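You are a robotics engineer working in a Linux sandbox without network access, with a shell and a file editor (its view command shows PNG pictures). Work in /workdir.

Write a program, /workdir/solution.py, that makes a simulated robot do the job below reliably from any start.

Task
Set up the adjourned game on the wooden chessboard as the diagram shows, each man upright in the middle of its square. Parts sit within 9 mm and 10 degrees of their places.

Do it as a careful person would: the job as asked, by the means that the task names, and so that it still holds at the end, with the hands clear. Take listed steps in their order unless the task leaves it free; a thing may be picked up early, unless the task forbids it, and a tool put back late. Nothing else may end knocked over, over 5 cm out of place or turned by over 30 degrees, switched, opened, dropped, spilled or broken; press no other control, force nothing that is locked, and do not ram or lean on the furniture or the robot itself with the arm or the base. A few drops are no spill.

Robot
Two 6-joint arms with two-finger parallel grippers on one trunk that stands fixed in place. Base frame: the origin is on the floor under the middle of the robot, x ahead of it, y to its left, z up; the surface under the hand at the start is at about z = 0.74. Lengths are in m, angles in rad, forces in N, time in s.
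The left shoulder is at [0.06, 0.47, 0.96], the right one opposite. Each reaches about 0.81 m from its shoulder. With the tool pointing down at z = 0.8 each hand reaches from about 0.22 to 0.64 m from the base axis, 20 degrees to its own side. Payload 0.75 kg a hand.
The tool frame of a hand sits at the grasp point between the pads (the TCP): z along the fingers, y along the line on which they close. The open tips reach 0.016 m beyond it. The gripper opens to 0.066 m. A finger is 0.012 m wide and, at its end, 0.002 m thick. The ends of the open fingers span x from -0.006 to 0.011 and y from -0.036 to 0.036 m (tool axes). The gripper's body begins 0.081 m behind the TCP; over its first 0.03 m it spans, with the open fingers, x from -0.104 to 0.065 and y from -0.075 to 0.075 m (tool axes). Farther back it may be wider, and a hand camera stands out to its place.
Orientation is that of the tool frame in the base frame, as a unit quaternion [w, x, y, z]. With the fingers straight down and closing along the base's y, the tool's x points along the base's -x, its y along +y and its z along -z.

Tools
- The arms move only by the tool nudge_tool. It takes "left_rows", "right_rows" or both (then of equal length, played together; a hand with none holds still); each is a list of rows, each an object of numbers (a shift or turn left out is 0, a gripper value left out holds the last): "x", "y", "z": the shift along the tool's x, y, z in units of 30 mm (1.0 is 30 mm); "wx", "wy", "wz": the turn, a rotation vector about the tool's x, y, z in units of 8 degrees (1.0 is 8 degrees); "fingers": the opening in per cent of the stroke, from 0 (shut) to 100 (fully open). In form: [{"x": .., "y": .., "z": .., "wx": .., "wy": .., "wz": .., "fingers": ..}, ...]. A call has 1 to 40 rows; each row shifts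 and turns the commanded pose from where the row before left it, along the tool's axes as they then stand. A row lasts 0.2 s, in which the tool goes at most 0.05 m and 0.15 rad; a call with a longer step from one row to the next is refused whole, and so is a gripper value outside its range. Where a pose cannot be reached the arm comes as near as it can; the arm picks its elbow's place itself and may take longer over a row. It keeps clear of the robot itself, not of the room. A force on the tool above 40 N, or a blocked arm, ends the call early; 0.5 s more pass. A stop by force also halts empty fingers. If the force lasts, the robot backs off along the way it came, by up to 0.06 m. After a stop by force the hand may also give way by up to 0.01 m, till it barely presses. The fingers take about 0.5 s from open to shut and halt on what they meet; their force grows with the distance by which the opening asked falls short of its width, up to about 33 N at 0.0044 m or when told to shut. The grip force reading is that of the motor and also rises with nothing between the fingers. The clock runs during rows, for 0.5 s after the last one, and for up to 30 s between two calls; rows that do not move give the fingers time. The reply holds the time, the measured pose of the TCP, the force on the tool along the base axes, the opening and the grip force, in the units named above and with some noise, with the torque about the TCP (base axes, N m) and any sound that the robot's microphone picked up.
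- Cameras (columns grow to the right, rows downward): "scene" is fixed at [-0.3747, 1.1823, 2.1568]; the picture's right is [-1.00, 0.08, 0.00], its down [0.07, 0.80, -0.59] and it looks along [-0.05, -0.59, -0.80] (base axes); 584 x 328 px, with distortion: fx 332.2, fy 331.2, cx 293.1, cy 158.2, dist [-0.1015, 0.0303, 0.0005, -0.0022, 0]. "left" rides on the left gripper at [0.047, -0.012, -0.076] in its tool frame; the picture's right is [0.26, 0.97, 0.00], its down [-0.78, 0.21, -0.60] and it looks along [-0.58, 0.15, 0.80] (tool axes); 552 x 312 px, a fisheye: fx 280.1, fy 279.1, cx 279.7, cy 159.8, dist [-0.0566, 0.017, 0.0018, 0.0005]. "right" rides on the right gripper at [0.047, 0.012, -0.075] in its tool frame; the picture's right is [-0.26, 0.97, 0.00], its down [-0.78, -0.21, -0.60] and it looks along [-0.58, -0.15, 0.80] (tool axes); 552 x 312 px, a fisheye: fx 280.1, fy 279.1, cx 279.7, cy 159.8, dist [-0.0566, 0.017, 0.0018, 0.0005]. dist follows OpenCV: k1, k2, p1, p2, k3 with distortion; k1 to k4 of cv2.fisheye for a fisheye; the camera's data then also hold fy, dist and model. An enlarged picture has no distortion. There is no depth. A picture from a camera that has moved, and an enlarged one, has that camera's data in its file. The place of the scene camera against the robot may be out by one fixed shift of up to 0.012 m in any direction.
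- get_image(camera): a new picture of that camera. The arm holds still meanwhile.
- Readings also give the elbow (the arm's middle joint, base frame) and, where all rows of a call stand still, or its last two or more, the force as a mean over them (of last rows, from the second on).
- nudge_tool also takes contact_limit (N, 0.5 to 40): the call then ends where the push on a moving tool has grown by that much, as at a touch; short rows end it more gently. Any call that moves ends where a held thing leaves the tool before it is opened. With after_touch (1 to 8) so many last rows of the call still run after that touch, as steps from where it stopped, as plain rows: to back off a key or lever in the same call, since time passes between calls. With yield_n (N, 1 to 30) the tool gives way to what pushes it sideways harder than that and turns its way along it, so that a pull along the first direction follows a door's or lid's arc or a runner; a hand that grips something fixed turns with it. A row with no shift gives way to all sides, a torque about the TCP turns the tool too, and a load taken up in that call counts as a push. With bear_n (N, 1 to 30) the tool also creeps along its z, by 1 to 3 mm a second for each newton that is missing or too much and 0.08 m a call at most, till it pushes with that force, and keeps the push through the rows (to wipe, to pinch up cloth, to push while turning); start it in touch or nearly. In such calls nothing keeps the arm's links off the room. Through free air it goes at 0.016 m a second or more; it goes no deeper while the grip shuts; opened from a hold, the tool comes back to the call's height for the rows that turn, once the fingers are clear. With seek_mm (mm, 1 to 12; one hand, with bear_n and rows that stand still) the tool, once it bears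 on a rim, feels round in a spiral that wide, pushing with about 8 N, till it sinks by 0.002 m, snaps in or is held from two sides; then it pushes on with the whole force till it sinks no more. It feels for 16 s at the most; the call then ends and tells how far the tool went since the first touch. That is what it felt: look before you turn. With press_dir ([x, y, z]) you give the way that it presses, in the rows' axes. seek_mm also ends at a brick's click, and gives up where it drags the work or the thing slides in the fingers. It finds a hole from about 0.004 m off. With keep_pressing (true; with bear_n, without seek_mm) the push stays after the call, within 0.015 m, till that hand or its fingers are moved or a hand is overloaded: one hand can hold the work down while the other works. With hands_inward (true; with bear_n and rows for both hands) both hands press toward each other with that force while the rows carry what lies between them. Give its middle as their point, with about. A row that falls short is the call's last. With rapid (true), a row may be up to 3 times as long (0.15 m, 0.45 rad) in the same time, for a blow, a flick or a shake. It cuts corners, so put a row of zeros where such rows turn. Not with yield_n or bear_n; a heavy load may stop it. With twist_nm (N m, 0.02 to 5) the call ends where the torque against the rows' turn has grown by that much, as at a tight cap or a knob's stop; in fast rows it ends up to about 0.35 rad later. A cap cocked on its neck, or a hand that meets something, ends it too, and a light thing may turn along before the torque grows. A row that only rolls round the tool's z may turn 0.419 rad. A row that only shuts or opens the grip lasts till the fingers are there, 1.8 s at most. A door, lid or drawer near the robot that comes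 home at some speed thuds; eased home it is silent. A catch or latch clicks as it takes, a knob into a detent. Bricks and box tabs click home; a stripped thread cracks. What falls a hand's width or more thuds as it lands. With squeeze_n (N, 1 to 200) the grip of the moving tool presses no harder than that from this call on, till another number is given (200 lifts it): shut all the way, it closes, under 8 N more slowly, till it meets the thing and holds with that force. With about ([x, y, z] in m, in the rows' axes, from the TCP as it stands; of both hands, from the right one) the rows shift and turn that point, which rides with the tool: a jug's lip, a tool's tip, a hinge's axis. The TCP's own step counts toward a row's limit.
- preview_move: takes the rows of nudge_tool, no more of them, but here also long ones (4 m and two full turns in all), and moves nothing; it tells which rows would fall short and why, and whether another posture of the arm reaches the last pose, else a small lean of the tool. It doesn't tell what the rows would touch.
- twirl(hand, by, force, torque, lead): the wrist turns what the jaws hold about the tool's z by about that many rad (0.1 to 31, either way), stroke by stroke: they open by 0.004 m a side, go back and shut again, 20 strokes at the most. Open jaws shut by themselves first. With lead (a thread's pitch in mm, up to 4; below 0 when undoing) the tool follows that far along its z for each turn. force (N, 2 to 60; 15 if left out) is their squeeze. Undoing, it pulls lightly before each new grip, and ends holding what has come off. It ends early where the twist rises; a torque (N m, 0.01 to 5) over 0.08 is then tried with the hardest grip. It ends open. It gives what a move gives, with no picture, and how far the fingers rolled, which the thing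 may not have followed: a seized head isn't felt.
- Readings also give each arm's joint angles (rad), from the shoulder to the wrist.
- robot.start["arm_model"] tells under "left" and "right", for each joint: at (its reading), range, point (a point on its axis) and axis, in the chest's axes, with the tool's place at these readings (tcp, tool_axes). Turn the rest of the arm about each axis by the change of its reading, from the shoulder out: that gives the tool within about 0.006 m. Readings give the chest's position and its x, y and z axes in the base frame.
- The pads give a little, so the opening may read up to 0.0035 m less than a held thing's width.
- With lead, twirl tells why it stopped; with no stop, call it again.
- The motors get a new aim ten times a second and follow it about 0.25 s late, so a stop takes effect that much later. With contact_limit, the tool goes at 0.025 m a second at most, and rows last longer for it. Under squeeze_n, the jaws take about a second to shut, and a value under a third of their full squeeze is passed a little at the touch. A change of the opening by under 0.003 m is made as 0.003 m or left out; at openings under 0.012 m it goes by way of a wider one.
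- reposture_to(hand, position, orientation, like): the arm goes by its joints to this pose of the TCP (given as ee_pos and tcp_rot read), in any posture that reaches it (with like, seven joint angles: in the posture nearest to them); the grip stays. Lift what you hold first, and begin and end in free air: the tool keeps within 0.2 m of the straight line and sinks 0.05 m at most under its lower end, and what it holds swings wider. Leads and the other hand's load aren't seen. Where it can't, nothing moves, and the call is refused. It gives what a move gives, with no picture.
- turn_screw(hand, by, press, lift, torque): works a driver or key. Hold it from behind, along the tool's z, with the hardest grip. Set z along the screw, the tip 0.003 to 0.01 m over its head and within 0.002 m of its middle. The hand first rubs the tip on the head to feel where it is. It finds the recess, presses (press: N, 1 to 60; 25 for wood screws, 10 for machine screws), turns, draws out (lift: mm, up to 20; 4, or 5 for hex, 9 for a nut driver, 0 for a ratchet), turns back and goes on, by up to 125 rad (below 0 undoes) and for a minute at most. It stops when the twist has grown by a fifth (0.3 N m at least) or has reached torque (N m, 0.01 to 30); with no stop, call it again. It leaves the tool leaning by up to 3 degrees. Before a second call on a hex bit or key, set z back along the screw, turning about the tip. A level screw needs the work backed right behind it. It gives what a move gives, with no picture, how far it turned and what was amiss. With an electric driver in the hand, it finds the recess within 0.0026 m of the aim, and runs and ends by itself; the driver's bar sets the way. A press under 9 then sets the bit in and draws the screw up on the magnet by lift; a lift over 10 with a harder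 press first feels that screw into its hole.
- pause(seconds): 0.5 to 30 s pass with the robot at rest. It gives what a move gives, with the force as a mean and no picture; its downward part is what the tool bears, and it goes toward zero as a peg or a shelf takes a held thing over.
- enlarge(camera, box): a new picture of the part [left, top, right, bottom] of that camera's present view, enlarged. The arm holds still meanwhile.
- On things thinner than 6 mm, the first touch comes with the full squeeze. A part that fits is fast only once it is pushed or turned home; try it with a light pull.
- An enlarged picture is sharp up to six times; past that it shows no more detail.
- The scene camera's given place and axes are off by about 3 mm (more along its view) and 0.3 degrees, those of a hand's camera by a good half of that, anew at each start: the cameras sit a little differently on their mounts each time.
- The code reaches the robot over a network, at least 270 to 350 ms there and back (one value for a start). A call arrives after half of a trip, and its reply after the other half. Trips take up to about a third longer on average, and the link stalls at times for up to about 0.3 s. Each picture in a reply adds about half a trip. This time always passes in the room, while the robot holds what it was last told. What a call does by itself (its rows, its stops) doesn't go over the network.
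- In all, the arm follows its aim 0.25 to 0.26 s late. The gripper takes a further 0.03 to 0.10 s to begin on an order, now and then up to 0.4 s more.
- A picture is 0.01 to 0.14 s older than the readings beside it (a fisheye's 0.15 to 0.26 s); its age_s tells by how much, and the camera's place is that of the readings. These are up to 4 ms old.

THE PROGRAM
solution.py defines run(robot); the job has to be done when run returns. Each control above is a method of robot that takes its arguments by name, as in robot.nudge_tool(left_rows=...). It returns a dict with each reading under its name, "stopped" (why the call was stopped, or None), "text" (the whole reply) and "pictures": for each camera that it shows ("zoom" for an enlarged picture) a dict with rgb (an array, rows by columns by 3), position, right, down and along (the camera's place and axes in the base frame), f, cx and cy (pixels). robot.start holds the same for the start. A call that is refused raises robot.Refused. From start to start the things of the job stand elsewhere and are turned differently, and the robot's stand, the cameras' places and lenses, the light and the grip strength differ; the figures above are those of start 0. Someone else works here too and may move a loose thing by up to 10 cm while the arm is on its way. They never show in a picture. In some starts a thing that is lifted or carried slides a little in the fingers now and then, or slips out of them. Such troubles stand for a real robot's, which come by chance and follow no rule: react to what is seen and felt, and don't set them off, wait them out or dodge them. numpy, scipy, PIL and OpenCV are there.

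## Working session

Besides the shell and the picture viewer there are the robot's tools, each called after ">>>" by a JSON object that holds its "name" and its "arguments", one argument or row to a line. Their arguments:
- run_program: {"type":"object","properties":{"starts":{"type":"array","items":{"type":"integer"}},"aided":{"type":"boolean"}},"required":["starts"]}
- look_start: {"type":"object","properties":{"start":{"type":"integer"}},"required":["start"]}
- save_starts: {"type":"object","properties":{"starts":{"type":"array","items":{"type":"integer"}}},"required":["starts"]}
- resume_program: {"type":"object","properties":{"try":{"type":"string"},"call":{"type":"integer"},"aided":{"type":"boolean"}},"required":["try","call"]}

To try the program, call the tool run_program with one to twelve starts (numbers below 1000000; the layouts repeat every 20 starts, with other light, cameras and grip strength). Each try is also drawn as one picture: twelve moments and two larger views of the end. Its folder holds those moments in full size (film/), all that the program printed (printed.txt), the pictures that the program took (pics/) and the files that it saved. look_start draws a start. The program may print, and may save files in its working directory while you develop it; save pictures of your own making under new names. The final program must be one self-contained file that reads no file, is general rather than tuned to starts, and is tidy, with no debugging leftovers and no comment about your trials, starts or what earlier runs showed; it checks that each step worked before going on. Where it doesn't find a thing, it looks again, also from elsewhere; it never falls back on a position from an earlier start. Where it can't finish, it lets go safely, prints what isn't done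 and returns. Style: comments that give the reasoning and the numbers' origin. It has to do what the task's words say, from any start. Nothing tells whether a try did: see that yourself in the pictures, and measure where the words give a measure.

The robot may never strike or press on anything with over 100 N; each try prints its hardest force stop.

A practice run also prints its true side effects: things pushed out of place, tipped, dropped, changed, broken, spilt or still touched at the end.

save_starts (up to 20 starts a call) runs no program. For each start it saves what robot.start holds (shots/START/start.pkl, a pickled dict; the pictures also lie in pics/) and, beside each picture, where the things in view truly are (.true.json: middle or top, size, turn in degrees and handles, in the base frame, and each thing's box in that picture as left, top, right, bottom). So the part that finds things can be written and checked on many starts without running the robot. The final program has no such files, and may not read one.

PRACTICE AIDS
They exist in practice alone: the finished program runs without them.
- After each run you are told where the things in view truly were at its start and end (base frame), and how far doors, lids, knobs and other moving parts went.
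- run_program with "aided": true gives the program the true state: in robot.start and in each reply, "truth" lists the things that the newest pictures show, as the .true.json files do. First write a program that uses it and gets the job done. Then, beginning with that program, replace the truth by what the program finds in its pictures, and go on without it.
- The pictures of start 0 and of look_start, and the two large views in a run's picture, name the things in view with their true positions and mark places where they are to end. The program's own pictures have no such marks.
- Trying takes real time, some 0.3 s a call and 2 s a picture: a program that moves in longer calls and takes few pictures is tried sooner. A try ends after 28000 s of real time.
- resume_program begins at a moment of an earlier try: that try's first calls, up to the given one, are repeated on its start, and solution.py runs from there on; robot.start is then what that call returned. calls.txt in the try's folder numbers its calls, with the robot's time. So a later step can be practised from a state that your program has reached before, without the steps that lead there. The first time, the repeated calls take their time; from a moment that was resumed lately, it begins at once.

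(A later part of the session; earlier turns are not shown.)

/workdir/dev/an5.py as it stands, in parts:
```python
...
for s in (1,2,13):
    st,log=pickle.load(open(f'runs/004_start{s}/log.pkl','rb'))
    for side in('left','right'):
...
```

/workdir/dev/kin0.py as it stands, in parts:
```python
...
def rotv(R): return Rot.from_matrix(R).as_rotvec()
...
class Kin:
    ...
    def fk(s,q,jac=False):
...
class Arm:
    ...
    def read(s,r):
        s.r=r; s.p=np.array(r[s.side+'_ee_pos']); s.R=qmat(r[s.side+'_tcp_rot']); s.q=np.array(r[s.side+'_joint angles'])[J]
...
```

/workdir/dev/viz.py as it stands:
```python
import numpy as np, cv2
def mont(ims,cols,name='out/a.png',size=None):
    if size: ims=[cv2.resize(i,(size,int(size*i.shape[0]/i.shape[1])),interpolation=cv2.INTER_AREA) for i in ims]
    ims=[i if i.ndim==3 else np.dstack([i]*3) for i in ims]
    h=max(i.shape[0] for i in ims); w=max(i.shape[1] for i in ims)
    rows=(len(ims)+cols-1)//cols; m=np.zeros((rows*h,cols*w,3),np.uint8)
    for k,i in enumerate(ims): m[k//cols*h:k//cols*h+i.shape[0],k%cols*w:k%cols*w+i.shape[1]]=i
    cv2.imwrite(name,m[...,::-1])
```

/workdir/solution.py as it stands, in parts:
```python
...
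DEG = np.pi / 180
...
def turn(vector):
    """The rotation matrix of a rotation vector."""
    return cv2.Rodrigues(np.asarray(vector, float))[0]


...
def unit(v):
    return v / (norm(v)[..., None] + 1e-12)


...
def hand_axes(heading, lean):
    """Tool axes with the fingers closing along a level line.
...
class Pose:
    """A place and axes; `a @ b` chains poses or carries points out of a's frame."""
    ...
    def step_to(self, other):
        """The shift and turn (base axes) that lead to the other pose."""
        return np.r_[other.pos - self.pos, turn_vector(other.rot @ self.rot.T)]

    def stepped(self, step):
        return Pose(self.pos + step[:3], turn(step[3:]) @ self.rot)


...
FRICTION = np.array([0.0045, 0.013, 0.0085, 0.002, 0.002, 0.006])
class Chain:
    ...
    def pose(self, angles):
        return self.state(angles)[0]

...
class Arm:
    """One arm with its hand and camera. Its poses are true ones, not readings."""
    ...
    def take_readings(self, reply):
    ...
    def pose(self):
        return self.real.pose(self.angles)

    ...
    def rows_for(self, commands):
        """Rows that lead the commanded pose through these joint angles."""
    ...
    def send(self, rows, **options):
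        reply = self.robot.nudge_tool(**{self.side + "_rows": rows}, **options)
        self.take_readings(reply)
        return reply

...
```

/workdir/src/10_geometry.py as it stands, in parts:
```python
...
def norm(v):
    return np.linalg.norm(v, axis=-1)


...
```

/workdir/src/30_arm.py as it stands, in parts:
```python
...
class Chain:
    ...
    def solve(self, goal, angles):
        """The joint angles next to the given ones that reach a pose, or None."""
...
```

View /workdir/out/a.png

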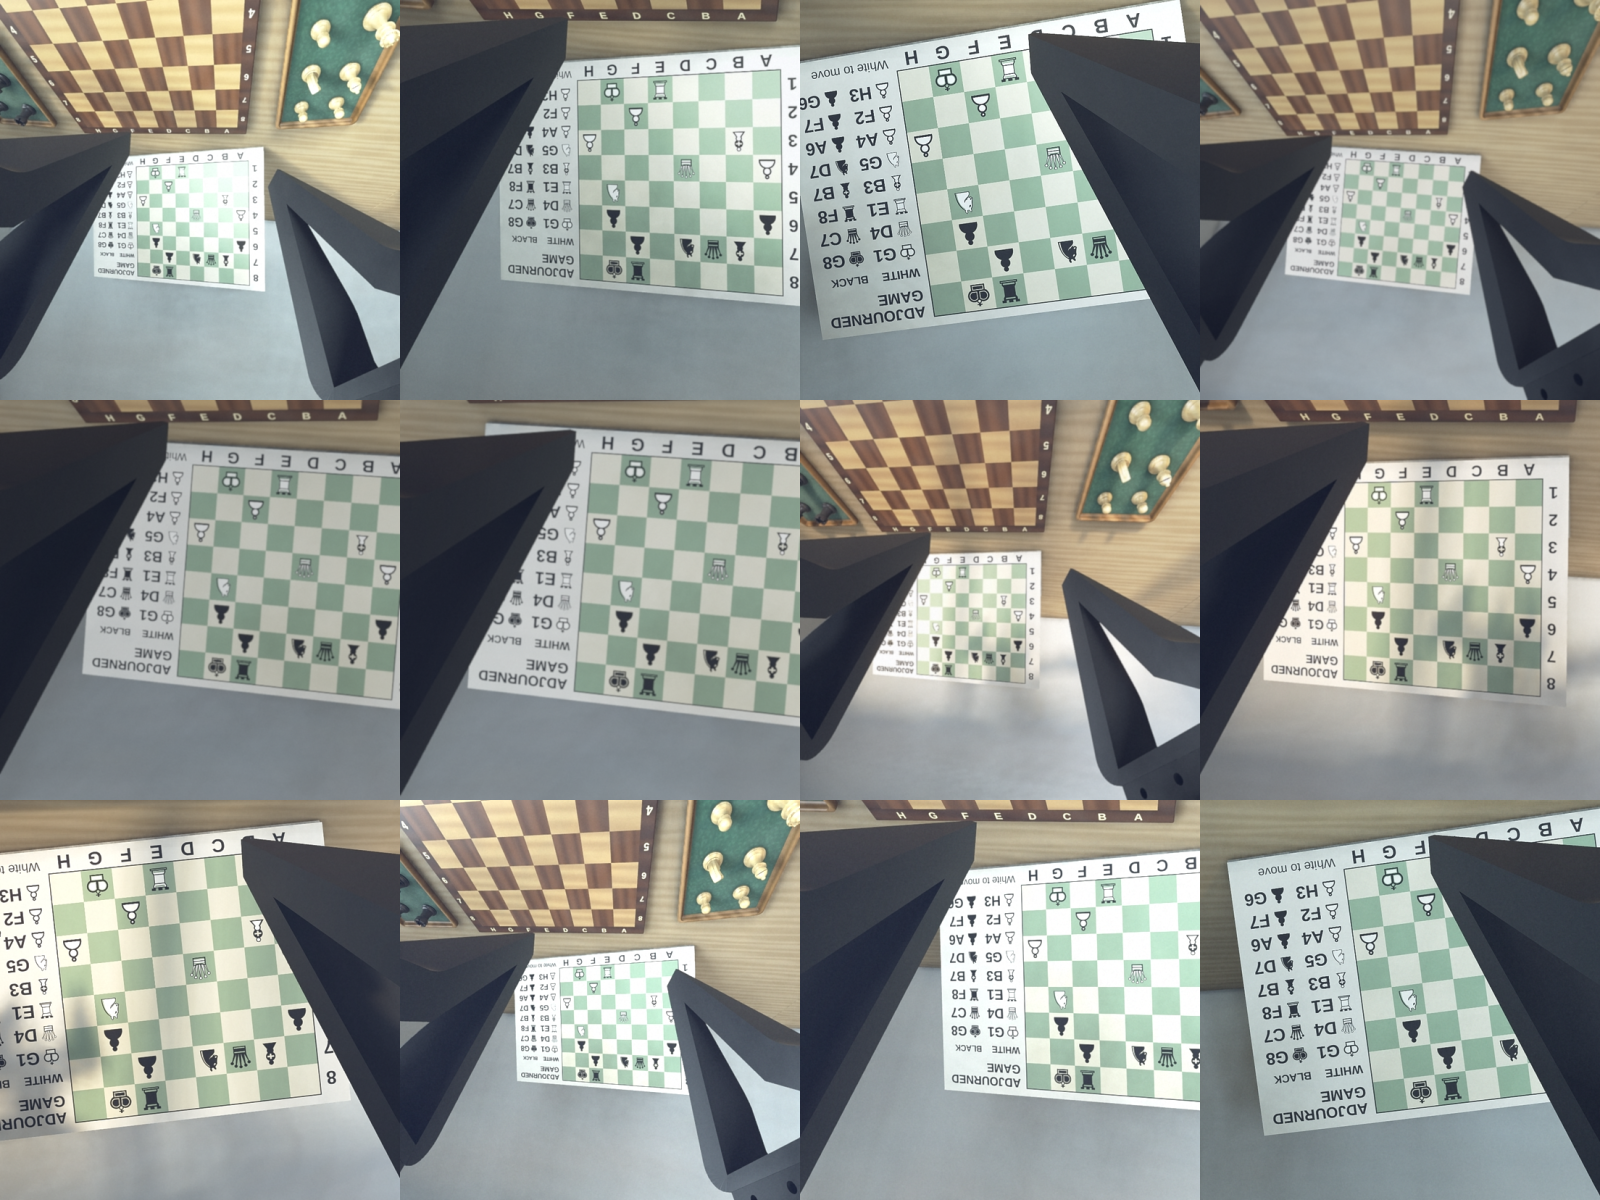

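```bash
cd /workdir; cat > dev/an6.py <<'E'
import sys; sys.path.insert(0,'dev')
from kin0 import *
np.set_printoptions(precision=2,suppress=True,linewidth=200,floatmode='fixed',sign=' ')
f=lambda a:' '.join('%5.0f'%x for x in a)
g=lambda a:' '.join('%5.2f'%x for x in a)
for s in (1,2,13):
    st,log=pickle.load(open(f'runs/004_start{s}/log.pkl','rb'))
    for side in('left','right'):
        k=Kin(st,side); X=[];Y=[];tags=[]
        for e in log:
            if e['kind']!='move' or e['side']!=side: continue
            p,R,Jm,_=k.fk(e['q'],True); w=np.array([5,5,5,.5,.5,.5])**2
            q=e['q']+np.linalg.solve(Jm.T*w@Jm+np.eye(6),Jm.T*w@np.r_[e['p']-p,rotv(e['R']@R.T)])
            tau=Jm.T@np.r_[e['r'][side+'_contact_force'],e['r'][side+'_torque']]
            X.append(q-e['cq']); Y.append(tau); tags.append(e['tag'])
        X=np.array(X);Y=np.array(Y); i0=tags.index('z'); sl=slice(i0,i0+45)
        fit=[np.polyfit(X[sl,j],Y[sl,j],1) for j in range(6)]
        kp=np.array([a[0] for a in fit])
        print(s,side,'kp',f(kp),'res mrad',g((X[sl]-Y[sl]/kp).std(0)*1e3))
        if s==1 and side=='right':
            for i in range(0,i0,2): print(tags[i],f(X[i]*1e3),'|',g(Y[i]),'|',f((X[i]-Y[i]/kp)*1e3))
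E
python3 dev/an6.py
```

```text
1 left kp    24    20   176   -18  -192     6 res mrad 11.26 27.02  3.09  4.97  3.05  3.38
1 right kp    28    32   164   -44  -167    10 res mrad  6.68 15.87  2.36  1.49  2.81  1.93
    -4    15    -7    12    -2    -6 |  0.30 -0.13 -1.39  0.25 -0.75  0.07 |   -14    19     2    18    -6   -13
pause    -2    -3     3     1     7    -5 | -0.04 -0.08  1.49 -0.05  1.17 -0.09 |    -0    -1    -6     0    14     4
pause    -3     7   -10    -3     8     8 | -0.17  1.48  2.58 -0.00  1.91  0.07 |     3   -39   -25    -3    20     0
pause    -5    18    -5    -3    -1    -2 | -0.07  0.27 -0.82 -0.09 -0.84 -0.03 |    -3     9    -0    -5    -6     1
pause     5     9   -10    -2     8     4 |  0.03 -0.19 -1.25  0.06 -0.75  0.04 |     4    15    -3    -1     3    -0
pause    -3     4    -5     3     6    -8 | -0.01  1.25  2.27 -0.01  1.67 -0.09 |    -3   -35   -19     2    16     1
pause    -2    22    -6    -4     1     2 | -0.04  0.16 -1.68 -0.01 -1.40  0.04 |    -1    17     4    -5    -8    -3
pause     2    19   -10    -0    19     6 | -0.15  1.06  1.20 -0.09  0.58  0.02 |     8   -14   -18    -2    22     4
pause    -2    17   -38     2    27    -4 |  0.02  1.37  2.33  0.05  1.87 -0.05 |    -3   -26   -52     3    39     2
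pause    -3    22   -13     1     9   -12 | -0.08  0.21 -1.90 -0.13 -1.41 -0.05 |    -0    16    -1    -2     1    -6
pause     0    -1     2    -2     4     3 | -0.19 -0.19  0.97 -0.01  0.74  0.02 |     7     4    -4    -2     9     1
pause    -6    19    -8    -5    -1    -2 | -0.12 -0.29 -1.86 -0.14 -1.07 -0.02 |    -2    28     3    -8    -7     1
pause    -1    -0    -1    -4     8     8 | -0.10  1.00  2.29 -0.14  1.62 -0.00 |     3   -31   -15    -7    17     9
pause     4    26   -19     0    14    -7 | -0.14  0.40 -0.90 -0.11 -1.01 -0.06 |     9    14   -13    -2     8    -1
pause    -2    23   -43    -5    32     4 | -0.29  1.18  2.27 -0.05  2.21  0.04 |     8   -13   -57    -6    45     0
pause    -6    20    -6    -3    -1    -2 | -0.10  0.20 -1.77 -0.11 -1.35 -0.07 |    -2    14     5    -6    -9     5
pause    -1    13     8    -4     3     6 | -0.39  1.07  0.71 -0.17 -0.04 -0.01 |    12   -20     4    -8     3     7
pause     3    11   -20    -5    14    -5 |  0.31  0.96  1.92  0.08  1.82 -0.07 |    -8   -19   -31    -3    25     3
pause     3    25   -47     0    37     6 | -0.12  1.42  2.37 -0.04  2.16  0.06 |     7   -19   -62    -1    50    -1
pause    -3    29   -19    -0    16    -4 |  0.40 -0.24 -2.16 -0.05 -1.65 -0.04 |   -17    37    -6    -1     6    -0
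pause    -2     5   -13    -5    12     7 |  0.11  0.66  1.96 -0.00  1.53  0.06 |    -6   -15   -25    -5    21     1
pause     5    27   -14    -5     8     8 | -0.24 -0.16 -2.02 -0.00 -1.62  0.07 |    13    32    -2    -5    -2     0
pause     0    -3    -9    -0     5    -1 |  0.19 -0.68 -0.41  0.03 -0.05 -0.03 |    -6    19    -7     0     5     2
2 left kp    35    26   153   -24  -131     4 res mrad  6.17 20.05  3.50  3.04  4.30  5.10
2 right kp    53    32   135   -52   -69     9 res mrad  3.76 14.08  3.17  1.34  6.90  2.94
13 left kp    37    16   174   -35  -178     7 res mrad  7.03 33.05  3.58  2.51  3.18  2.70
13 right kp    54    26   161   -50  -145     8 res mrad  4.63 18.55  3.21  1.77  3.79  2.97
```

```bash
cd /workdir; cat > dev/x_ctl.py <<'E'
import pickle, time
def run(robot):
    LOG=[]; rng=np.random.default_rng(0)
    A=Arm(robot,'right'); Lf=Arm(robot,'left')
    def raw(cmds,tag,**info):
        q0=A.angles
        rows,poses=A.rows_for(cmds); r=A.send(rows); A.command=poses[-1]; Lf.take_readings(r)
        LOG.append(dict(tag=tag,cmds=np.array(cmds),q0=q0,q=A.angles,idle=Lf.angles,t=r['t'],**info))
    def pause(t,**info):
        q0=A.angles; r=robot.pause(seconds=t); A.take_readings(r); Lf.take_readings(r); LOG.append(dict(tag='pause',q0=q0,q=A.angles,idle=Lf.angles,t=r['t'],**info))
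    def line(a,b,n): return [a+(b-a)*(i+1)/n for i in range(n)]
    def dither(q): return [q+FRICTION*a for a in (2,2,-1.7,-1.7,1.4,1.4,-1.2,-1.2,1,1,-.8,-.8,.6,-.5,.3,0)]
    try:
        for G in (Pose([0.42,-0.08,0.86],hand_axes(0.8,0.15)),Pose([0.36,-0.42,0.88],hand_axes(0.4,0))):
            qc=A.as_read.solve(G,A.angles)
            x,y,z,w=Rotation.from_matrix(G.rot).as_quat()
            q0=A.angles; r=robot.reposture_to(hand='right',position=list(map(float,G.pos)),orientation=[w,x,y,z],like=[float(v) for v in np.insert(qc,2,0)]); A.take_readings(r); Lf.take_readings(r); A.command=G
            LOG.append(dict(tag='repost',q0=q0,q=A.angles,idle=Lf.angles,t=r['t'],goal=qc)); pause(1,goal=qc)
            raw([qc],'zero',goal=qc); raw(dither(qc),'dither',goal=qc); pause(1,goal=qc)
            cur=qc
            for name,size,n,hold,gain in (('big h1',.05,2,1,1),('big h3',.05,2,3,1),('slow h1',.02,5,1,1),('slow h3',.02,5,3,1),('slow none',.02,5,1,0),('tiny h1',.003,1,1,1),('tiny h3',.003,2,3,1)):
                for i in range(10):
                    d=unit(rng.normal(size=3))*size*0.7
                    g=A.as_read.solve(G.stepped(np.r_[d,rng.normal(size=3)*size]),qc); s=np.sign(g-cur)
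                    path=[p+gain*s*FRICTION for p in line(cur,g,n)]
                    raw(path+[path[-1]]*hold+[g],name,goal=g,s=s,dq=g-cur); pause(0.5,goal=g); cur=g
                raw(line(cur,qc,2)+dither(qc),'dither',goal=qc); pause(0.5,goal=qc); cur=qc
    finally:
        pickle.dump(dict(start=robot.start,log=LOG),open('log.pkl','wb'))
E
cat src/[1-4]*.py dev/x_ctl.py > solution.py; python3 -c "
import sys; sys.path.insert(0,'dev')
from viz import *; import pickle
d=pickle.load(open(f'runs/005_start14/log.pkl','rb'))
P=[e for e in d['log'] if e['tag'].startswith('side')]
print([e['tag'] for e in P])
mont([e['pic']['rgb'][::-1,::-1] for e in P],4,size=400)"
```

```text
['side white wooden king', 'side white wooden queen', 'side white wooden rook', 'side white wooden bishop', 'side white wooden knight', 'side white wooden pawn', 'side white wooden pawn', 'side white wooden pawn', 'side black wooden king', 'side black wooden queen', 'side black wooden rook', 'side black wooden bishop', 'side black wooden knight', 'side black wooden pawn', 'side black wooden pawn']
```

>>> {"name": "run_program", "arguments": {
  "starts": [3,7],
  "aided": true
}}

```text
start 3: the program ran to its end; ended at 578 s after 318 calls; force stops 0; side effects: none; picture: runs/006_start3/film.png
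truly, at the start (base frame, m): wooden chessboard middle [0.35, -0.103, 0.746], turned -91.0 degrees; white wooden king middle [0.298, 0.152, 0.778], turned -113.0 degrees; white wooden queen middle [0.352, 0.205, 0.774], turned 109.0 degrees; white wooden rook middle [0.295, 0.204, 0.765], turned -79.0 degrees; white wooden bishop middle [0.413, 0.194, 0.77], turned -148.0 degrees; white wooden knight middle [0.406, 0.144, 0.767], turned 33.0 degrees; white wooden pawn middle [0.352, 0.146, 0.762], turned 111.0 degrees; white wooden pawn middle [0.462, 0.138, 0.762], turned -144.0 degrees; white wooden pawn middle [0.463, 0.19, 0.762], turned -162.0 degrees; black wooden king middle [0.333, -0.443, 0.778], turned -178.0 degrees; black wooden queen middle [0.442, -0.447, 0.774], turned 13.0 degrees; black wooden rook middle [0.502, -0.395, 0.765], turned -129.0 degrees; black wooden bishop middle [0.392, -0.392, 0.77], turned -135.0 degrees; black wooden knight middle [0.441, -0.397, 0.767], turned 86.0 degrees; black wooden pawn middle [0.385, -0.449, 0.762], turned -92.0 degrees; black wooden pawn middle [0.496, -0.449, 0.762], turned -154.0 degrees
truly, at the end (base frame, m): wooden chessboard middle [0.35, -0.103, 0.746], turned -91.0 degrees; white wooden king middle [0.298, 0.152, 0.778], turned -113.0 degrees; white wooden queen middle [0.352, 0.205, 0.774], turned 109.0 degrees; white wooden rook middle [0.295, 0.204, 0.765], turned -79.0 degrees; white wooden knight middle [0.406, 0.144, 0.767], turned 33.0 degrees; white wooden pawn middle [0.352, 0.146, 0.762], turned 111.0 degrees; white wooden pawn middle [0.462, 0.138, 0.762], turned -144.0 degrees; black wooden king middle [0.333, -0.443, 0.778], turned -178.0 degrees; black wooden queen middle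 [0.442, -0.447, 0.774], turned 13.0 degrees; black wooden rook middle [0.502, -0.395, 0.765], turned -129.0 degrees; black wooden bishop middle [0.392, -0.392, 0.77], turned -135.0 degrees; black wooden knight middle [0.441, -0.397, 0.767], turned 86.0 degrees; black wooden pawn middle [0.385, -0.449, 0.762], turned -92.0 degrees; black wooden pawn middle [0.496, -0.449, 0.762], turned -154.0 degrees; black wooden pawn middle [0.33, -0.394, 0.762], turned 167.0 degrees; black chessmen tray middle [0.416, -0.421, 0.747], turned -92.0 degrees

start 7: the program ran to its end; ended at 574 s after 318 calls; force stops 0; side effects: none; picture: runs/006_start7/film.png
truly, at the start (base frame, m): wooden chessboard middle [0.438, 0.004, 0.746], turned -90.0 degrees; white wooden king middle [0.349, 0.271, 0.778], turned -110.0 degrees; white wooden queen middle [0.401, 0.326, 0.774], turned 112.0 degrees; white wooden rook middle [0.344, 0.322, 0.765], turned -77.0 degrees; white wooden bishop middle [0.462, 0.319, 0.77], turned -145.0 degrees; white wooden knight middle [0.458, 0.268, 0.767], turned 35.0 degrees; white wooden pawn middle [0.404, 0.268, 0.762], turned 114.0 degrees; white wooden pawn middle [0.514, 0.265, 0.762], turned -142.0 degrees; white wooden pawn middle [0.512, 0.316, 0.762], turned -159.0 degrees; black wooden king middle [0.345, -0.314, 0.778], turned 180.0 degrees; black wooden queen middle [0.453, -0.322, 0.774], turned 11.0 degrees; black wooden rook middle [0.515, -0.274, 0.765], turned -131.0 degrees; black wooden bishop middle [0.405, -0.266, 0.77], turned -137.0 degrees; black wooden knight middle [0.455, -0.273, 0.767], turned 83.0 degrees; black wooden pawn middle [0.396, -0.322, 0.762], turned -94.0 degrees; black wooden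 pawn middle [0.507, -0.327, 0.762], turned -156.0 degrees
truly, at the end (base frame, m): wooden chessboard middle [0.438, 0.004, 0.746], turned -90.0 degrees; white wooden king middle [0.349, 0.271, 0.778], turned -110.0 degrees; white wooden queen middle [0.401, 0.326, 0.774], turned 112.0 degrees; white wooden rook middle [0.344, 0.322, 0.765], turned -77.0 degrees; white wooden bishop middle [0.462, 0.319, 0.77], turned -145.0 degrees; white wooden knight middle [0.458, 0.268, 0.767], turned 35.0 degrees; white wooden pawn middle [0.404, 0.268, 0.762], turned 114.0 degrees; white wooden pawn middle [0.514, 0.265, 0.762], turned -142.0 degrees; white wooden pawn middle [0.512, 0.316, 0.762], turned -159.0 degrees; black wooden king middle [0.345, -0.314, 0.778], turned 180.0 degrees; black wooden queen middle [0.453, -0.322, 0.774], turned 11.0 degrees; black wooden rook middle [0.515, -0.274, 0.765], turned -131.0 degrees; black wooden bishop middle [0.405, -0.266, 0.77], turned -137.0 degrees; black wooden knight middle [0.455, -0.273, 0.767], turned 83.0 degrees; black wooden pawn middle [0.396, -0.322, 0.762], turned -94.0 degrees; black wooden pawn middle [0.507, -0.327, 0.762], turned -156.0 degrees
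```

View /workdir/out/a.png

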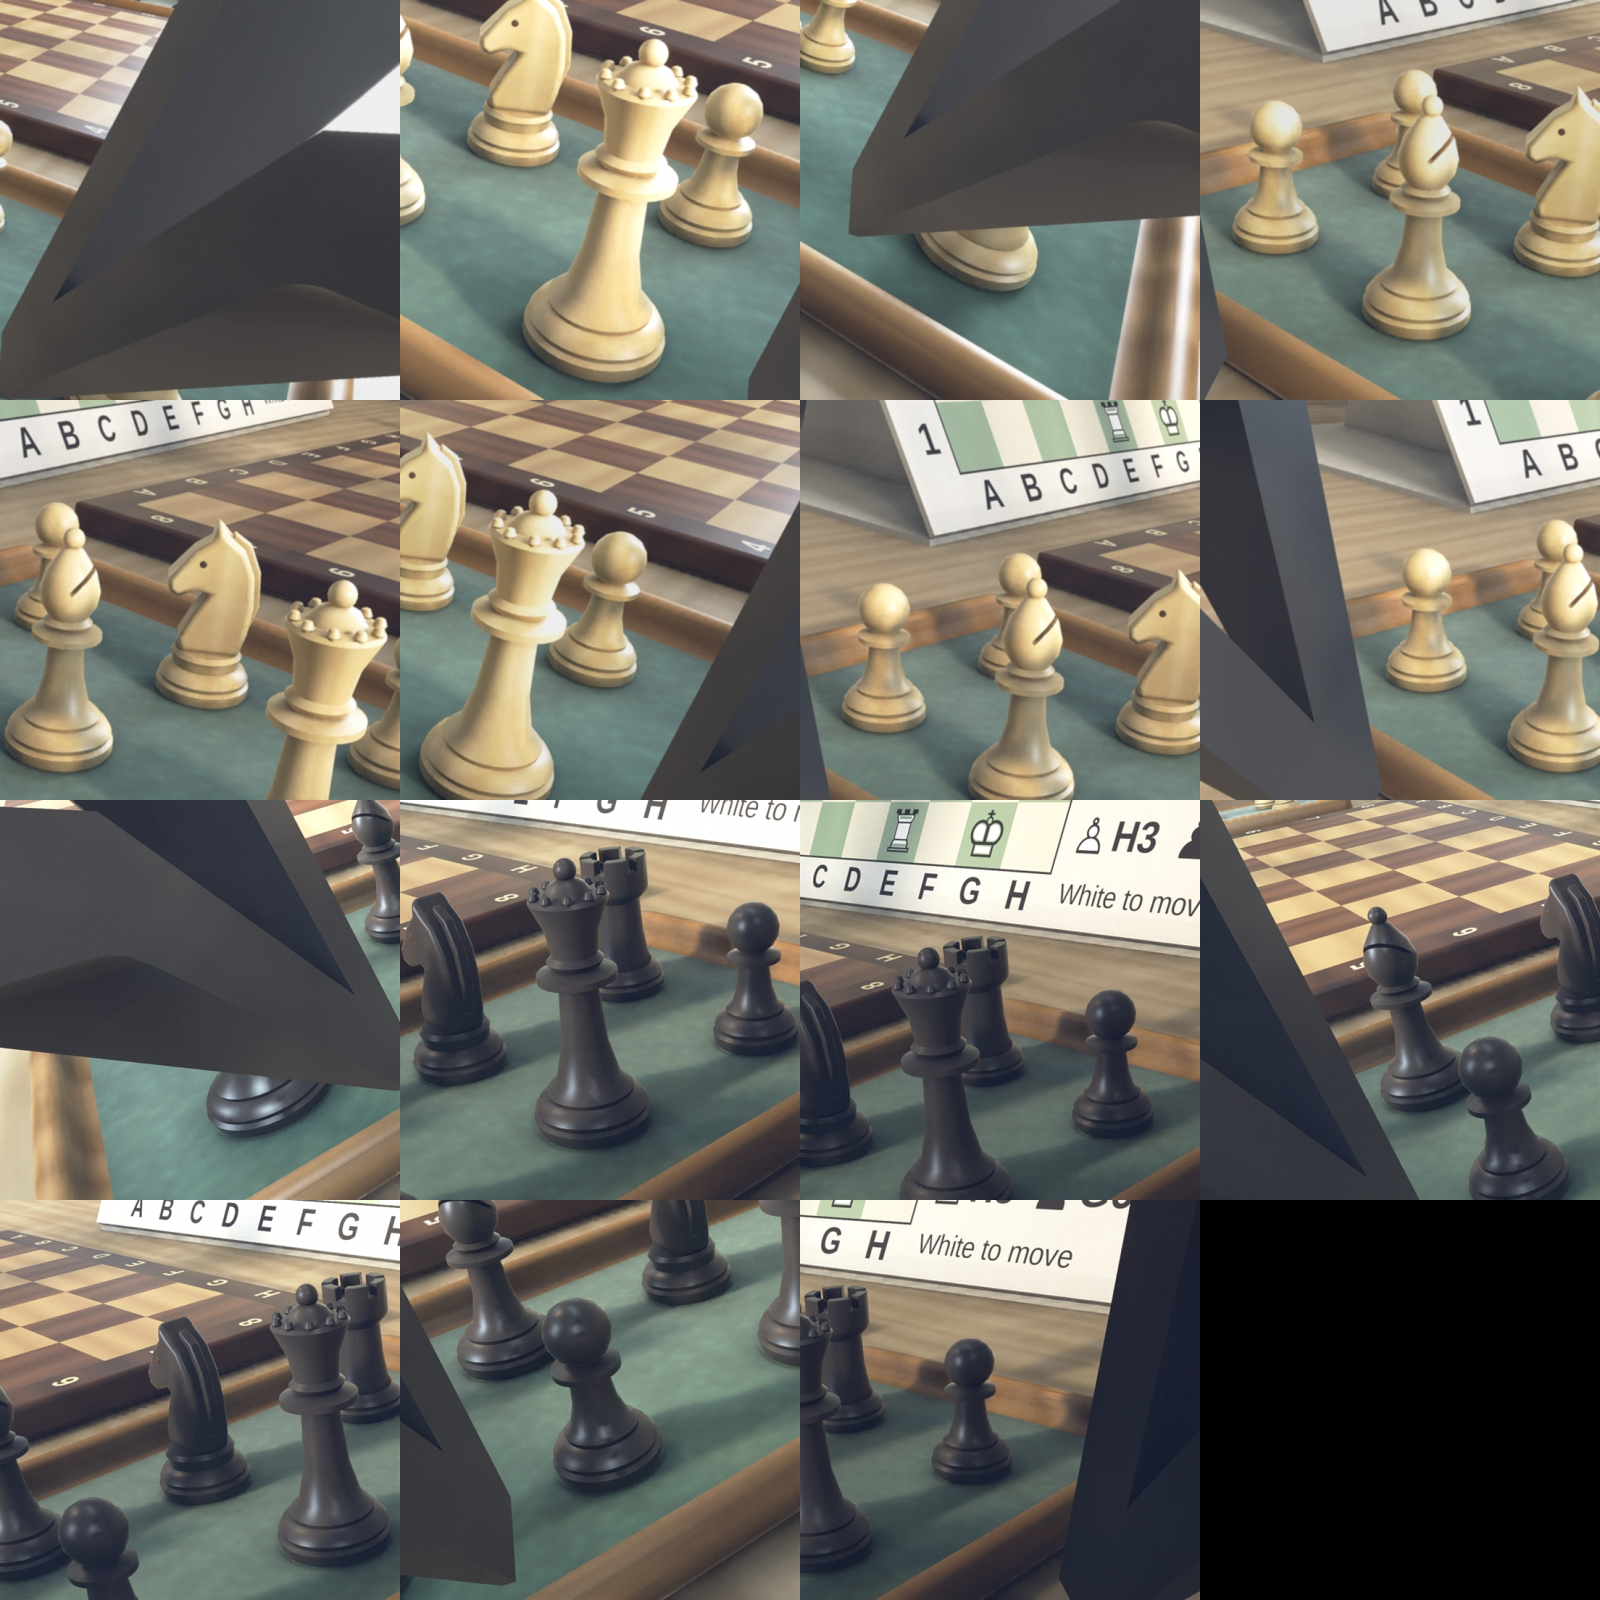

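```bash
cd /workdir; cat > dev/an7.py <<'E'
import pickle, numpy as np
f=lambda a:' '.join('%5.1f'%x for x in np.asarray(a)*1e3)
for s in (3,7):
    L=pickle.load(open(f'runs/006_start{s}/log.pkl','rb'))['log']
    print('idle',f(L[1]['idle']-L[0]['idle']),'|',f(L[3]['idle']-L[0]['idle']),'|',f(L[-1]['idle']-L[0]['idle']))
    h=len(L)//2
    for part in (L[:h],L[h:]):
        for e in part[:5]: print('%-9s'%e['tag'],f(e['q']-e['goal']))
        D=np.array([part[i+1]['q']-e['goal'] for i,e in enumerate(part) if e['tag']=='dither']); print('dither mean',f(D.mean(0)),'sd',f(D.std(0)),'last',f(D[-1]))
        for name in ('big h1','big h3','slow h1','slow h3','slow none','tiny h1','tiny h3'):
            I=[i for i,e in enumerate(part) if e['tag']==name]
            E=np.array([part[i+1]['q']-part[i]['goal'] for i in I])-D.mean(0); S=np.array([part[i]['s'] for i in I]); late=np.array([part[i+1]['q']-part[i]['q'] for i in I])
            print('%-9s'%name,'over',f((E*S).mean(0)),'sd',f((E*S).std(0)),'late',f(np.sqrt((late**2).mean(0))))
E
python3 dev/an7.py
```

```text
idle   0.0   0.1   0.0  -0.0  -0.0  -0.0 |   0.1   0.0   0.9   0.0  -0.2   0.0 |  -0.0   1.1  -1.3  -0.8   1.7   0.0
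repost     -0.8  10.6  14.8   1.6   9.1   5.1
pause      -1.2  12.2  11.5   1.7   8.9   5.0
zero       -1.1  12.3  11.2   1.6   8.5   5.0
dither      0.4  21.2   7.8  -2.3   6.1   2.8
pause       0.2  21.1   7.6  -2.1   7.4   2.8
dither mean  -6.3  18.1  12.2   0.1   8.3 -18.3 sd   3.5   2.6   3.1   2.2   4.3  12.3 last -10.3  16.3  16.5   2.4   5.5 -23.2
big h1    over   1.0  -3.2  -0.6  -0.0   2.2   3.4 sd   6.1   3.1   4.2   2.7   7.3  17.2 late   0.2   0.3   0.7   0.5   1.7   0.6
big h3    over   0.7  -2.5  -1.3   1.3  -1.0  -0.4 sd   4.9   4.4   7.5   2.9   5.2  11.5 late   0.1   0.3   0.6   0.7   1.2   0.6
slow h1   over  -1.9  -1.3  -1.1  -0.8   0.6  -3.2 sd   2.0   1.0   3.0   2.2   3.0   6.6 late   0.2   0.3   0.5   1.6   3.4   0.2
slow h3   over  -0.5  -0.4   0.2   0.1  -1.6  -0.2 sd   1.8   1.5   3.0   2.1   3.4   6.7 late   0.2   0.3   0.6   2.0   2.9   0.7
slow none over  -4.6 -10.8  -5.3  -1.3  -1.0  -4.3 sd   1.7   5.0   4.2   1.9   3.9   6.5 late   0.3   0.3   0.4   0.5   0.7   0.1
tiny h1   over   0.3  -2.5  -1.1   0.8   2.9   3.6 sd   2.4   2.5   2.8   2.3   3.3   6.6 late   0.1   0.3   0.7   0.1   0.5   0.5
tiny h3   over  -1.1   0.9   1.6  -0.5   2.9   0.2 sd   1.3   3.0   2.7   2.4   4.0   6.8 late   0.1   0.4   0.8   0.7   2.1   0.5
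repost      3.1  22.9  -2.1   1.4   1.5   1.5
pause       3.3  20.6   0.6   1.5   1.4   1.6
zero        3.2  19.8   1.4   1.5   1.3   1.6
dither      0.9  10.3   6.2  -2.0   1.5  -0.5
pause       0.9  10.2   6.0  -2.0   1.5  -0.5
dither mean  -3.2   8.0   9.1  -0.2   1.6  -3.5 sd   2.4   1.6   1.4   2.2   2.1   3.4 last  -7.0   9.3   8.5  -0.1   1.8  -7.5
big h1    over  -2.2   3.0   0.1  -0.7  -0.8  -1.1 sd   3.8   2.9   1.7   1.7   2.9   4.6 late   0.2   0.2   0.6   0.2   0.8   0.1
big h3    over   0.7   5.5   0.7   1.8   0.3   2.4 sd   2.3   1.6   3.1   1.6   1.5   3.4 late   0.1   0.5   0.7   1.5   0.8   0.6
slow h1   over  -1.4   5.4  -0.3   0.3  -0.3  -0.4 sd   2.1   1.8   1.9   2.3   2.8   4.3 late   0.2   0.3   0.3   0.5   1.8   1.2
slow h3   over  -0.3   4.9  -0.1  -0.3   0.3   0.2 sd   1.9   1.8   1.2   2.0   1.8   4.3 late   0.2   0.2   0.3   0.3   2.2   0.4
slow none over  -5.4  -8.2  -5.9  -1.8  -1.6  -4.3 sd   1.8   3.4   4.4   1.9   4.1   2.8 late   0.2   0.4   0.8   0.2   0.2   0.1
tiny h1   over  -2.1   2.9  -0.6  -1.6   1.0  -1.2 sd   1.4   1.7   2.7   1.9   2.1   2.1 late   0.2   0.2   0.2   0.2   0.8   0.1
tiny h3   over  -0.3   4.9  -0.4  -0.3   0.2   0.8 sd   2.5   2.0   2.0   2.9   2.0   5.1 late   0.2   0.2   0.1   0.8   1.5   0.8
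idle  -0.1  -0.2   0.7  -0.0  -0.2  -0.0 |  -0.4  -0.5   1.6   0.3  -1.0   0.3 |  -0.6  -3.7   5.0   0.4  -3.4   0.3
repost      0.8   7.7   0.7   1.8   5.9   2.9
pause       0.4   8.2   4.0   1.8   2.2   2.0
zero        0.4   8.6   4.2   1.8   2.2   2.0
dither      0.4  23.7   7.5  -0.2   7.8  -2.1
pause       0.3  23.7   7.0  -0.3   5.4  -1.7
dither mean   0.0  22.6   8.0  -2.8   1.4   1.9 sd   2.0   4.7   5.5   1.6   4.6   2.6 last  -1.2  15.3  10.8  -4.4   1.9   1.9
big h1    over   2.1  -0.9   3.5  -1.6   3.7   0.5 sd   1.9   3.6   6.5   2.4   4.0   5.0 late   0.2   0.3   0.4   0.1   1.8   0.1
big h3    over   2.4  -0.5  -1.5   0.7   0.4   1.5 sd   3.0   3.1   6.6   4.4   6.9   4.6 late   0.5   0.3   1.1   0.2   2.5   0.1
slow h1   over  -0.1  -2.1  -0.7  -0.6   0.8  -1.2 sd   1.6   3.4   4.6   3.6   4.0   3.6 late   0.1   0.3   0.6   0.4   0.7   0.3
slow h3   over   0.1  -1.2   2.1  -1.1  -0.7  -0.4 sd   2.0   3.6   4.9   2.5   2.9   3.3 late   0.2   0.4   0.5   0.9   3.4   0.1
slow none over  -5.0 -12.4  -5.2  -4.0  -1.2  -5.7 sd   1.4   4.9   6.9   2.8   3.3   2.7 late   0.2   0.5   0.9   0.2   0.6   0.5
tiny h1   over  -0.5  -3.1   1.2   0.9   2.3   1.1 sd   1.4   4.8   6.1   2.1   3.1   3.1 late   0.2   0.3   1.1   0.8   1.9   0.7
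tiny h3   over  -0.1   0.6   1.8  -0.1   1.6   0.5 sd   1.3   4.9   6.5   1.7   1.7   4.8 late   0.3   0.4   0.9   0.9   3.5   0.8
repost      5.4  20.3  -0.1  -2.9  -0.7   6.2
pause       5.2  16.9   6.1  -2.8  -3.8   5.4
zero        5.0  16.5   6.6  -2.9  -3.9   5.4
dither     -4.2   8.6  10.8  -1.6  -1.9  -3.8
pause      -4.1   8.5  10.6  -1.5  -2.0  -3.8
dither mean  -2.4   8.3   9.9  -2.9  -3.2  -1.5 sd   1.6   3.7   2.4   1.4   3.6   2.1 last  -4.4   2.4  12.4  -1.7  -2.3  -1.9
big h1    over   0.5   2.0   1.0  -1.3   0.3   0.1 sd   4.5   4.0   5.2   3.7   3.1   5.7 late   0.1   0.2   0.5   0.6   1.4   0.1
big h3    over   1.4   6.7   1.9  -0.0   1.2   4.2 sd   4.2   5.1   5.8   3.5   4.9   4.3 late   0.2   0.3   0.5   0.5   1.6   0.1
slow h1   over  -0.6   4.7   1.3   0.6  -0.6  -0.6 sd   2.5   1.8   2.1   1.8   3.9   3.5 late   0.5   0.2   0.7   0.5   1.3   1.3
slow h3   over   1.8   5.4   1.6  -1.9   0.2   1.2 sd   2.1   1.6   3.2   2.8   2.5   3.5 late   0.1   0.1   0.4   0.0   0.4   0.6
slow none over  -4.7  -7.4  -4.5  -3.0  -1.1  -5.2 sd   2.1   3.2   4.7   2.8   2.5   4.5 late   0.2   0.3   0.6   0.6   0.5   0.2
tiny h1   over   0.7   4.4  -0.6   0.4   2.0   1.6 sd   1.5   3.2   1.9   3.1   2.4   3.0 late   0.1   0.3   0.3   0.1   1.3   0.3
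tiny h3   over  -0.6   4.1   0.8  -0.4   0.4   0.5 sd   2.6   2.1   3.7   3.3   3.4   4.8 late   0.1   0.3   0.5   0.2   0.9   0.5
```

```bash
cd /workdir; cat > dev/x_ctl2.py <<'E'
import pickle, time
def run(robot):
    rng=np.random.default_rng(0)
    A=Arm(robot,'right')
    f=lambda a:' '.join('%5.1f'%x for x in np.asarray(a)*1e3)
    K=("x", "y", "z", "wx", "wy", "wz")
    def raw(cmds,dec=None,mode='pre'):
        rows=[]; at=A.command
        for q in cmds:
            st=at.step_to(A.as_read.pose(q))
            Rm={'pre':at.rot,'post':at.stepped(st).rot,'mid':at.stepped(st/2).rot}[mode]
            u=np.r_[st[:3]@Rm/0.03,st[3:]@at.rot/(8*DEG)]
            if dec: u=u.round(dec)
            rows.append(dict(zip(K,map(float,u)))); at=Pose(at.pos+Rm@u[:3]*0.03,at.rot@turn(u[3:]*8*DEG))
        A.send(rows); A.command=at
    def line(a,b,n): return [a+(b-a)*(i+1)/n for i in range(n)]
    def dither(q): return [q+FRICTION*a for a in (2,2,-1.7,-1.7,1.4,1.4,-1.2,-1.2,1,1,-.8,-.8,.6,-.5,.3,0,0)]
    G=Pose([0.42,-0.25,0.93],hand_axes(0.5,0.1)); qc=A.as_read.solve(G,A.angles)
    raw(line(A.angles,qc,10)+dither(qc),2); last=[A.pose]
    def rep(tag):
        raw(dither(qc),2); print('%-22s'%tag,f(last[0].step_to(A.pose))); last[0]=A.pose
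    rep('dither'); rep('dither')
    for i in range(15): A.send([{}])
    rep('15 zero calls')
    for i in range(2): A.send([{'y':0.004,'wz':0.004}]*40)
    rep('expect 9.6mm 44.7mrad')
    for i in range(2): A.send([{'y':-0.004,'wz':-0.004}]*40)
    rep('back')
    for i in range(8): A.send([{'y':1,'z':0.5}]); A.send([{'y':-1,'z':-0.5}])
    rep('to-fro calls')
    for i in range(8): A.send([{'wz':1}]); A.send([{'wz':-1}])
    rep('to-fro turn calls')
    loop=[A.as_read.solve(G.stepped(np.r_[0.02*np.sin(a),0.02*(1-np.cos(a)),0,0.06*np.sin(a),0.0,0.06*(1-np.cos(a))]),qc) for a in np.arange(1,41)*np.pi/2]
    for mode in('pre','post','mid'):
        raw(loop,2,mode); rep('loops '+mode)
E
cat src/[1-4]*.py dev/x_ctl2.py > solution.py
```

```text
(no output)
```

>>> {"name": "run_program", "arguments": {
  "starts": [3],
  "aided": true
}}

```text
start 3: the program ran to its end; ended at 160 s after 65 calls; force stops 0; side effects: none; picture: runs/007_start3/film.png
truly, at the start (base frame, m): wooden chessboard middle [0.35, -0.103, 0.746], turned -91.0 degrees; white wooden king middle [0.298, 0.152, 0.778], turned -113.0 degrees; white wooden queen middle [0.352, 0.205, 0.774], turned 109.0 degrees; white wooden rook middle [0.295, 0.204, 0.765], turned -79.0 degrees; white wooden bishop middle [0.413, 0.194, 0.77], turned -148.0 degrees; white wooden knight middle [0.406, 0.144, 0.767], turned 33.0 degrees; white wooden pawn middle [0.352, 0.146, 0.762], turned 111.0 degrees; white wooden pawn middle [0.462, 0.138, 0.762], turned -144.0 degrees; white wooden pawn middle [0.463, 0.19, 0.762], turned -162.0 degrees; black wooden king middle [0.333, -0.443, 0.778], turned -178.0 degrees; black wooden queen middle [0.442, -0.447, 0.774], turned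 13.0 degrees; black wooden rook middle [0.502, -0.395, 0.765], turned -129.0 degrees; black wooden bishop middle [0.392, -0.392, 0.77], turned -135.0 degrees; black wooden knight middle [0.441, -0.397, 0.767], turned 86.0 degrees; black wooden pawn middle [0.385, -0.449, 0.762], turned -92.0 degrees; black wooden pawn middle [0.496, -0.449, 0.762], turned -154.0 degrees
truly, at the end (base frame, m): wooden chessboard middle [0.35, -0.103, 0.746], turned -91.0 degrees; white wooden king middle [0.298, 0.152, 0.778], turned -113.0 degrees; white wooden queen middle [0.352, 0.205, 0.774], turned 109.0 degrees; white wooden rook middle [0.295, 0.204, 0.765], turned -79.0 degrees; white wooden bishop middle [0.413, 0.194, 0.77], turned -148.0 degrees; white wooden knight middle [0.406, 0.144, 0.767], turned 33.0 degrees; white wooden pawn middle [0.352, 0.146, 0.762], turned 111.0 degrees; white wooden pawn middle [0.462, 0.138, 0.762], turned -144.0 degrees; black wooden king middle [0.333, -0.443, 0.778], turned -178.0 degrees; black wooden queen middle [0.442, -0.447, 0.774], turned 13.0 degrees; black wooden rook middle [0.502, -0.395, 0.765], turned -129.0 degrees; black wooden bishop middle [0.392, -0.392, 0.77], turned -135.0 degrees; black wooden knight middle [0.441, -0.397, 0.767], turned 86.0 degrees; black wooden pawn middle [0.385, -0.449, 0.762], turned -92.0 degrees; black wooden pawn middle [0.496, -0.449, 0.762], turned -154.0 degrees; black wooden pawn middle [0.33, -0.394, 0.762], turned 167.0 degrees
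dither                  -0.3  -1.1   0.3  -3.2   3.0   3.0
dither                  -0.2   2.0   0.3   6.6  -1.4   2.7
15 zero calls            0.6  -0.4   0.4  -1.5  -2.4  -2.6
expect 9.6mm 44.7mrad   -3.9   6.0  -0.9   1.6   2.1 -42.4
back                     4.2  -7.7   0.9  -5.2  -3.4  43.6
to-fro calls             0.6   0.7  -0.7   0.8   3.3  -6.3
to-fro turn calls       -1.1   0.8   0.7   2.8   0.6   4.3
loops pre               -0.4  -0.2  -0.6  -2.3  -1.2  -3.0
loops post              48.4   0.9   1.4   2.8   2.6  -0.1
loops mid               23.1  -0.7  -0.7  -2.4   7.1   1.4
```

```bash
cd /workdir; python3 -c "
import pickle,sys
sys.path.insert(0,'dev'); from viz import *
import glob
exec(''.join(open(f).read() for f in sorted(glob.glob('src/[1-4]*.py'))))
o=[]
for s in range(20):
    class R: start=pickle.load(open(f'shots/{s}/start.pkl','rb'))
    for side,sg in (('left',-1),('right',1)):
        A=Arm(R,side); o.append('%.1f'%(norm(A.mount.pos-[.04715,sg*.0124,-.07555])*1e3))
print(*o)
d=pickle.load(open('runs/005_start1/log.pkl','rb'))
P=[e for e in d['log'] if e['tag']=='fingers' and e['side']=='left']
print([(e['op'],e['pic']['f'],e['pic']['cx'],e['pic']['cy']) for e in P])
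ims=[(255*(e['pic']['rgb']/255.)**0.6).astype(np.uint8) for e in P]
for im in ims:
    for k in range(0,552,50):
        for j in range(0,552,50): cv2.circle(im,(k,j),2 if k%100==0 and j%100==0 else 1,(255,0,0),-1)
mont([ims[i] for i in (4,0,2,5,1,3)],3)
"
```

```text
1.6 1.4 1.3 1.1 1.1 1.3 1.2 1.4 1.0 1.4 1.3 1.2 1.2 1.7 0.9 1.2 1.3 1.4 1.2 1.7 1.4 1.8 1.1 1.2 1.5 1.5 1.0 1.1 1.3 1.3 1.7 1.5 1.3 1.8 1.3 1.2 1.6 1.4 1.1 1.2
[(0.033, 237.7, 277.4, 276.3), (0.033, 498.0, 269.7, 320.4), (0.012, 237.7, 277.4, 276.3), (0.012, 498.0, 269.7, 320.4), (0.0659, 237.7, 277.4, 276.3), (0.0659, 498.0, 269.7, 320.4)]
```

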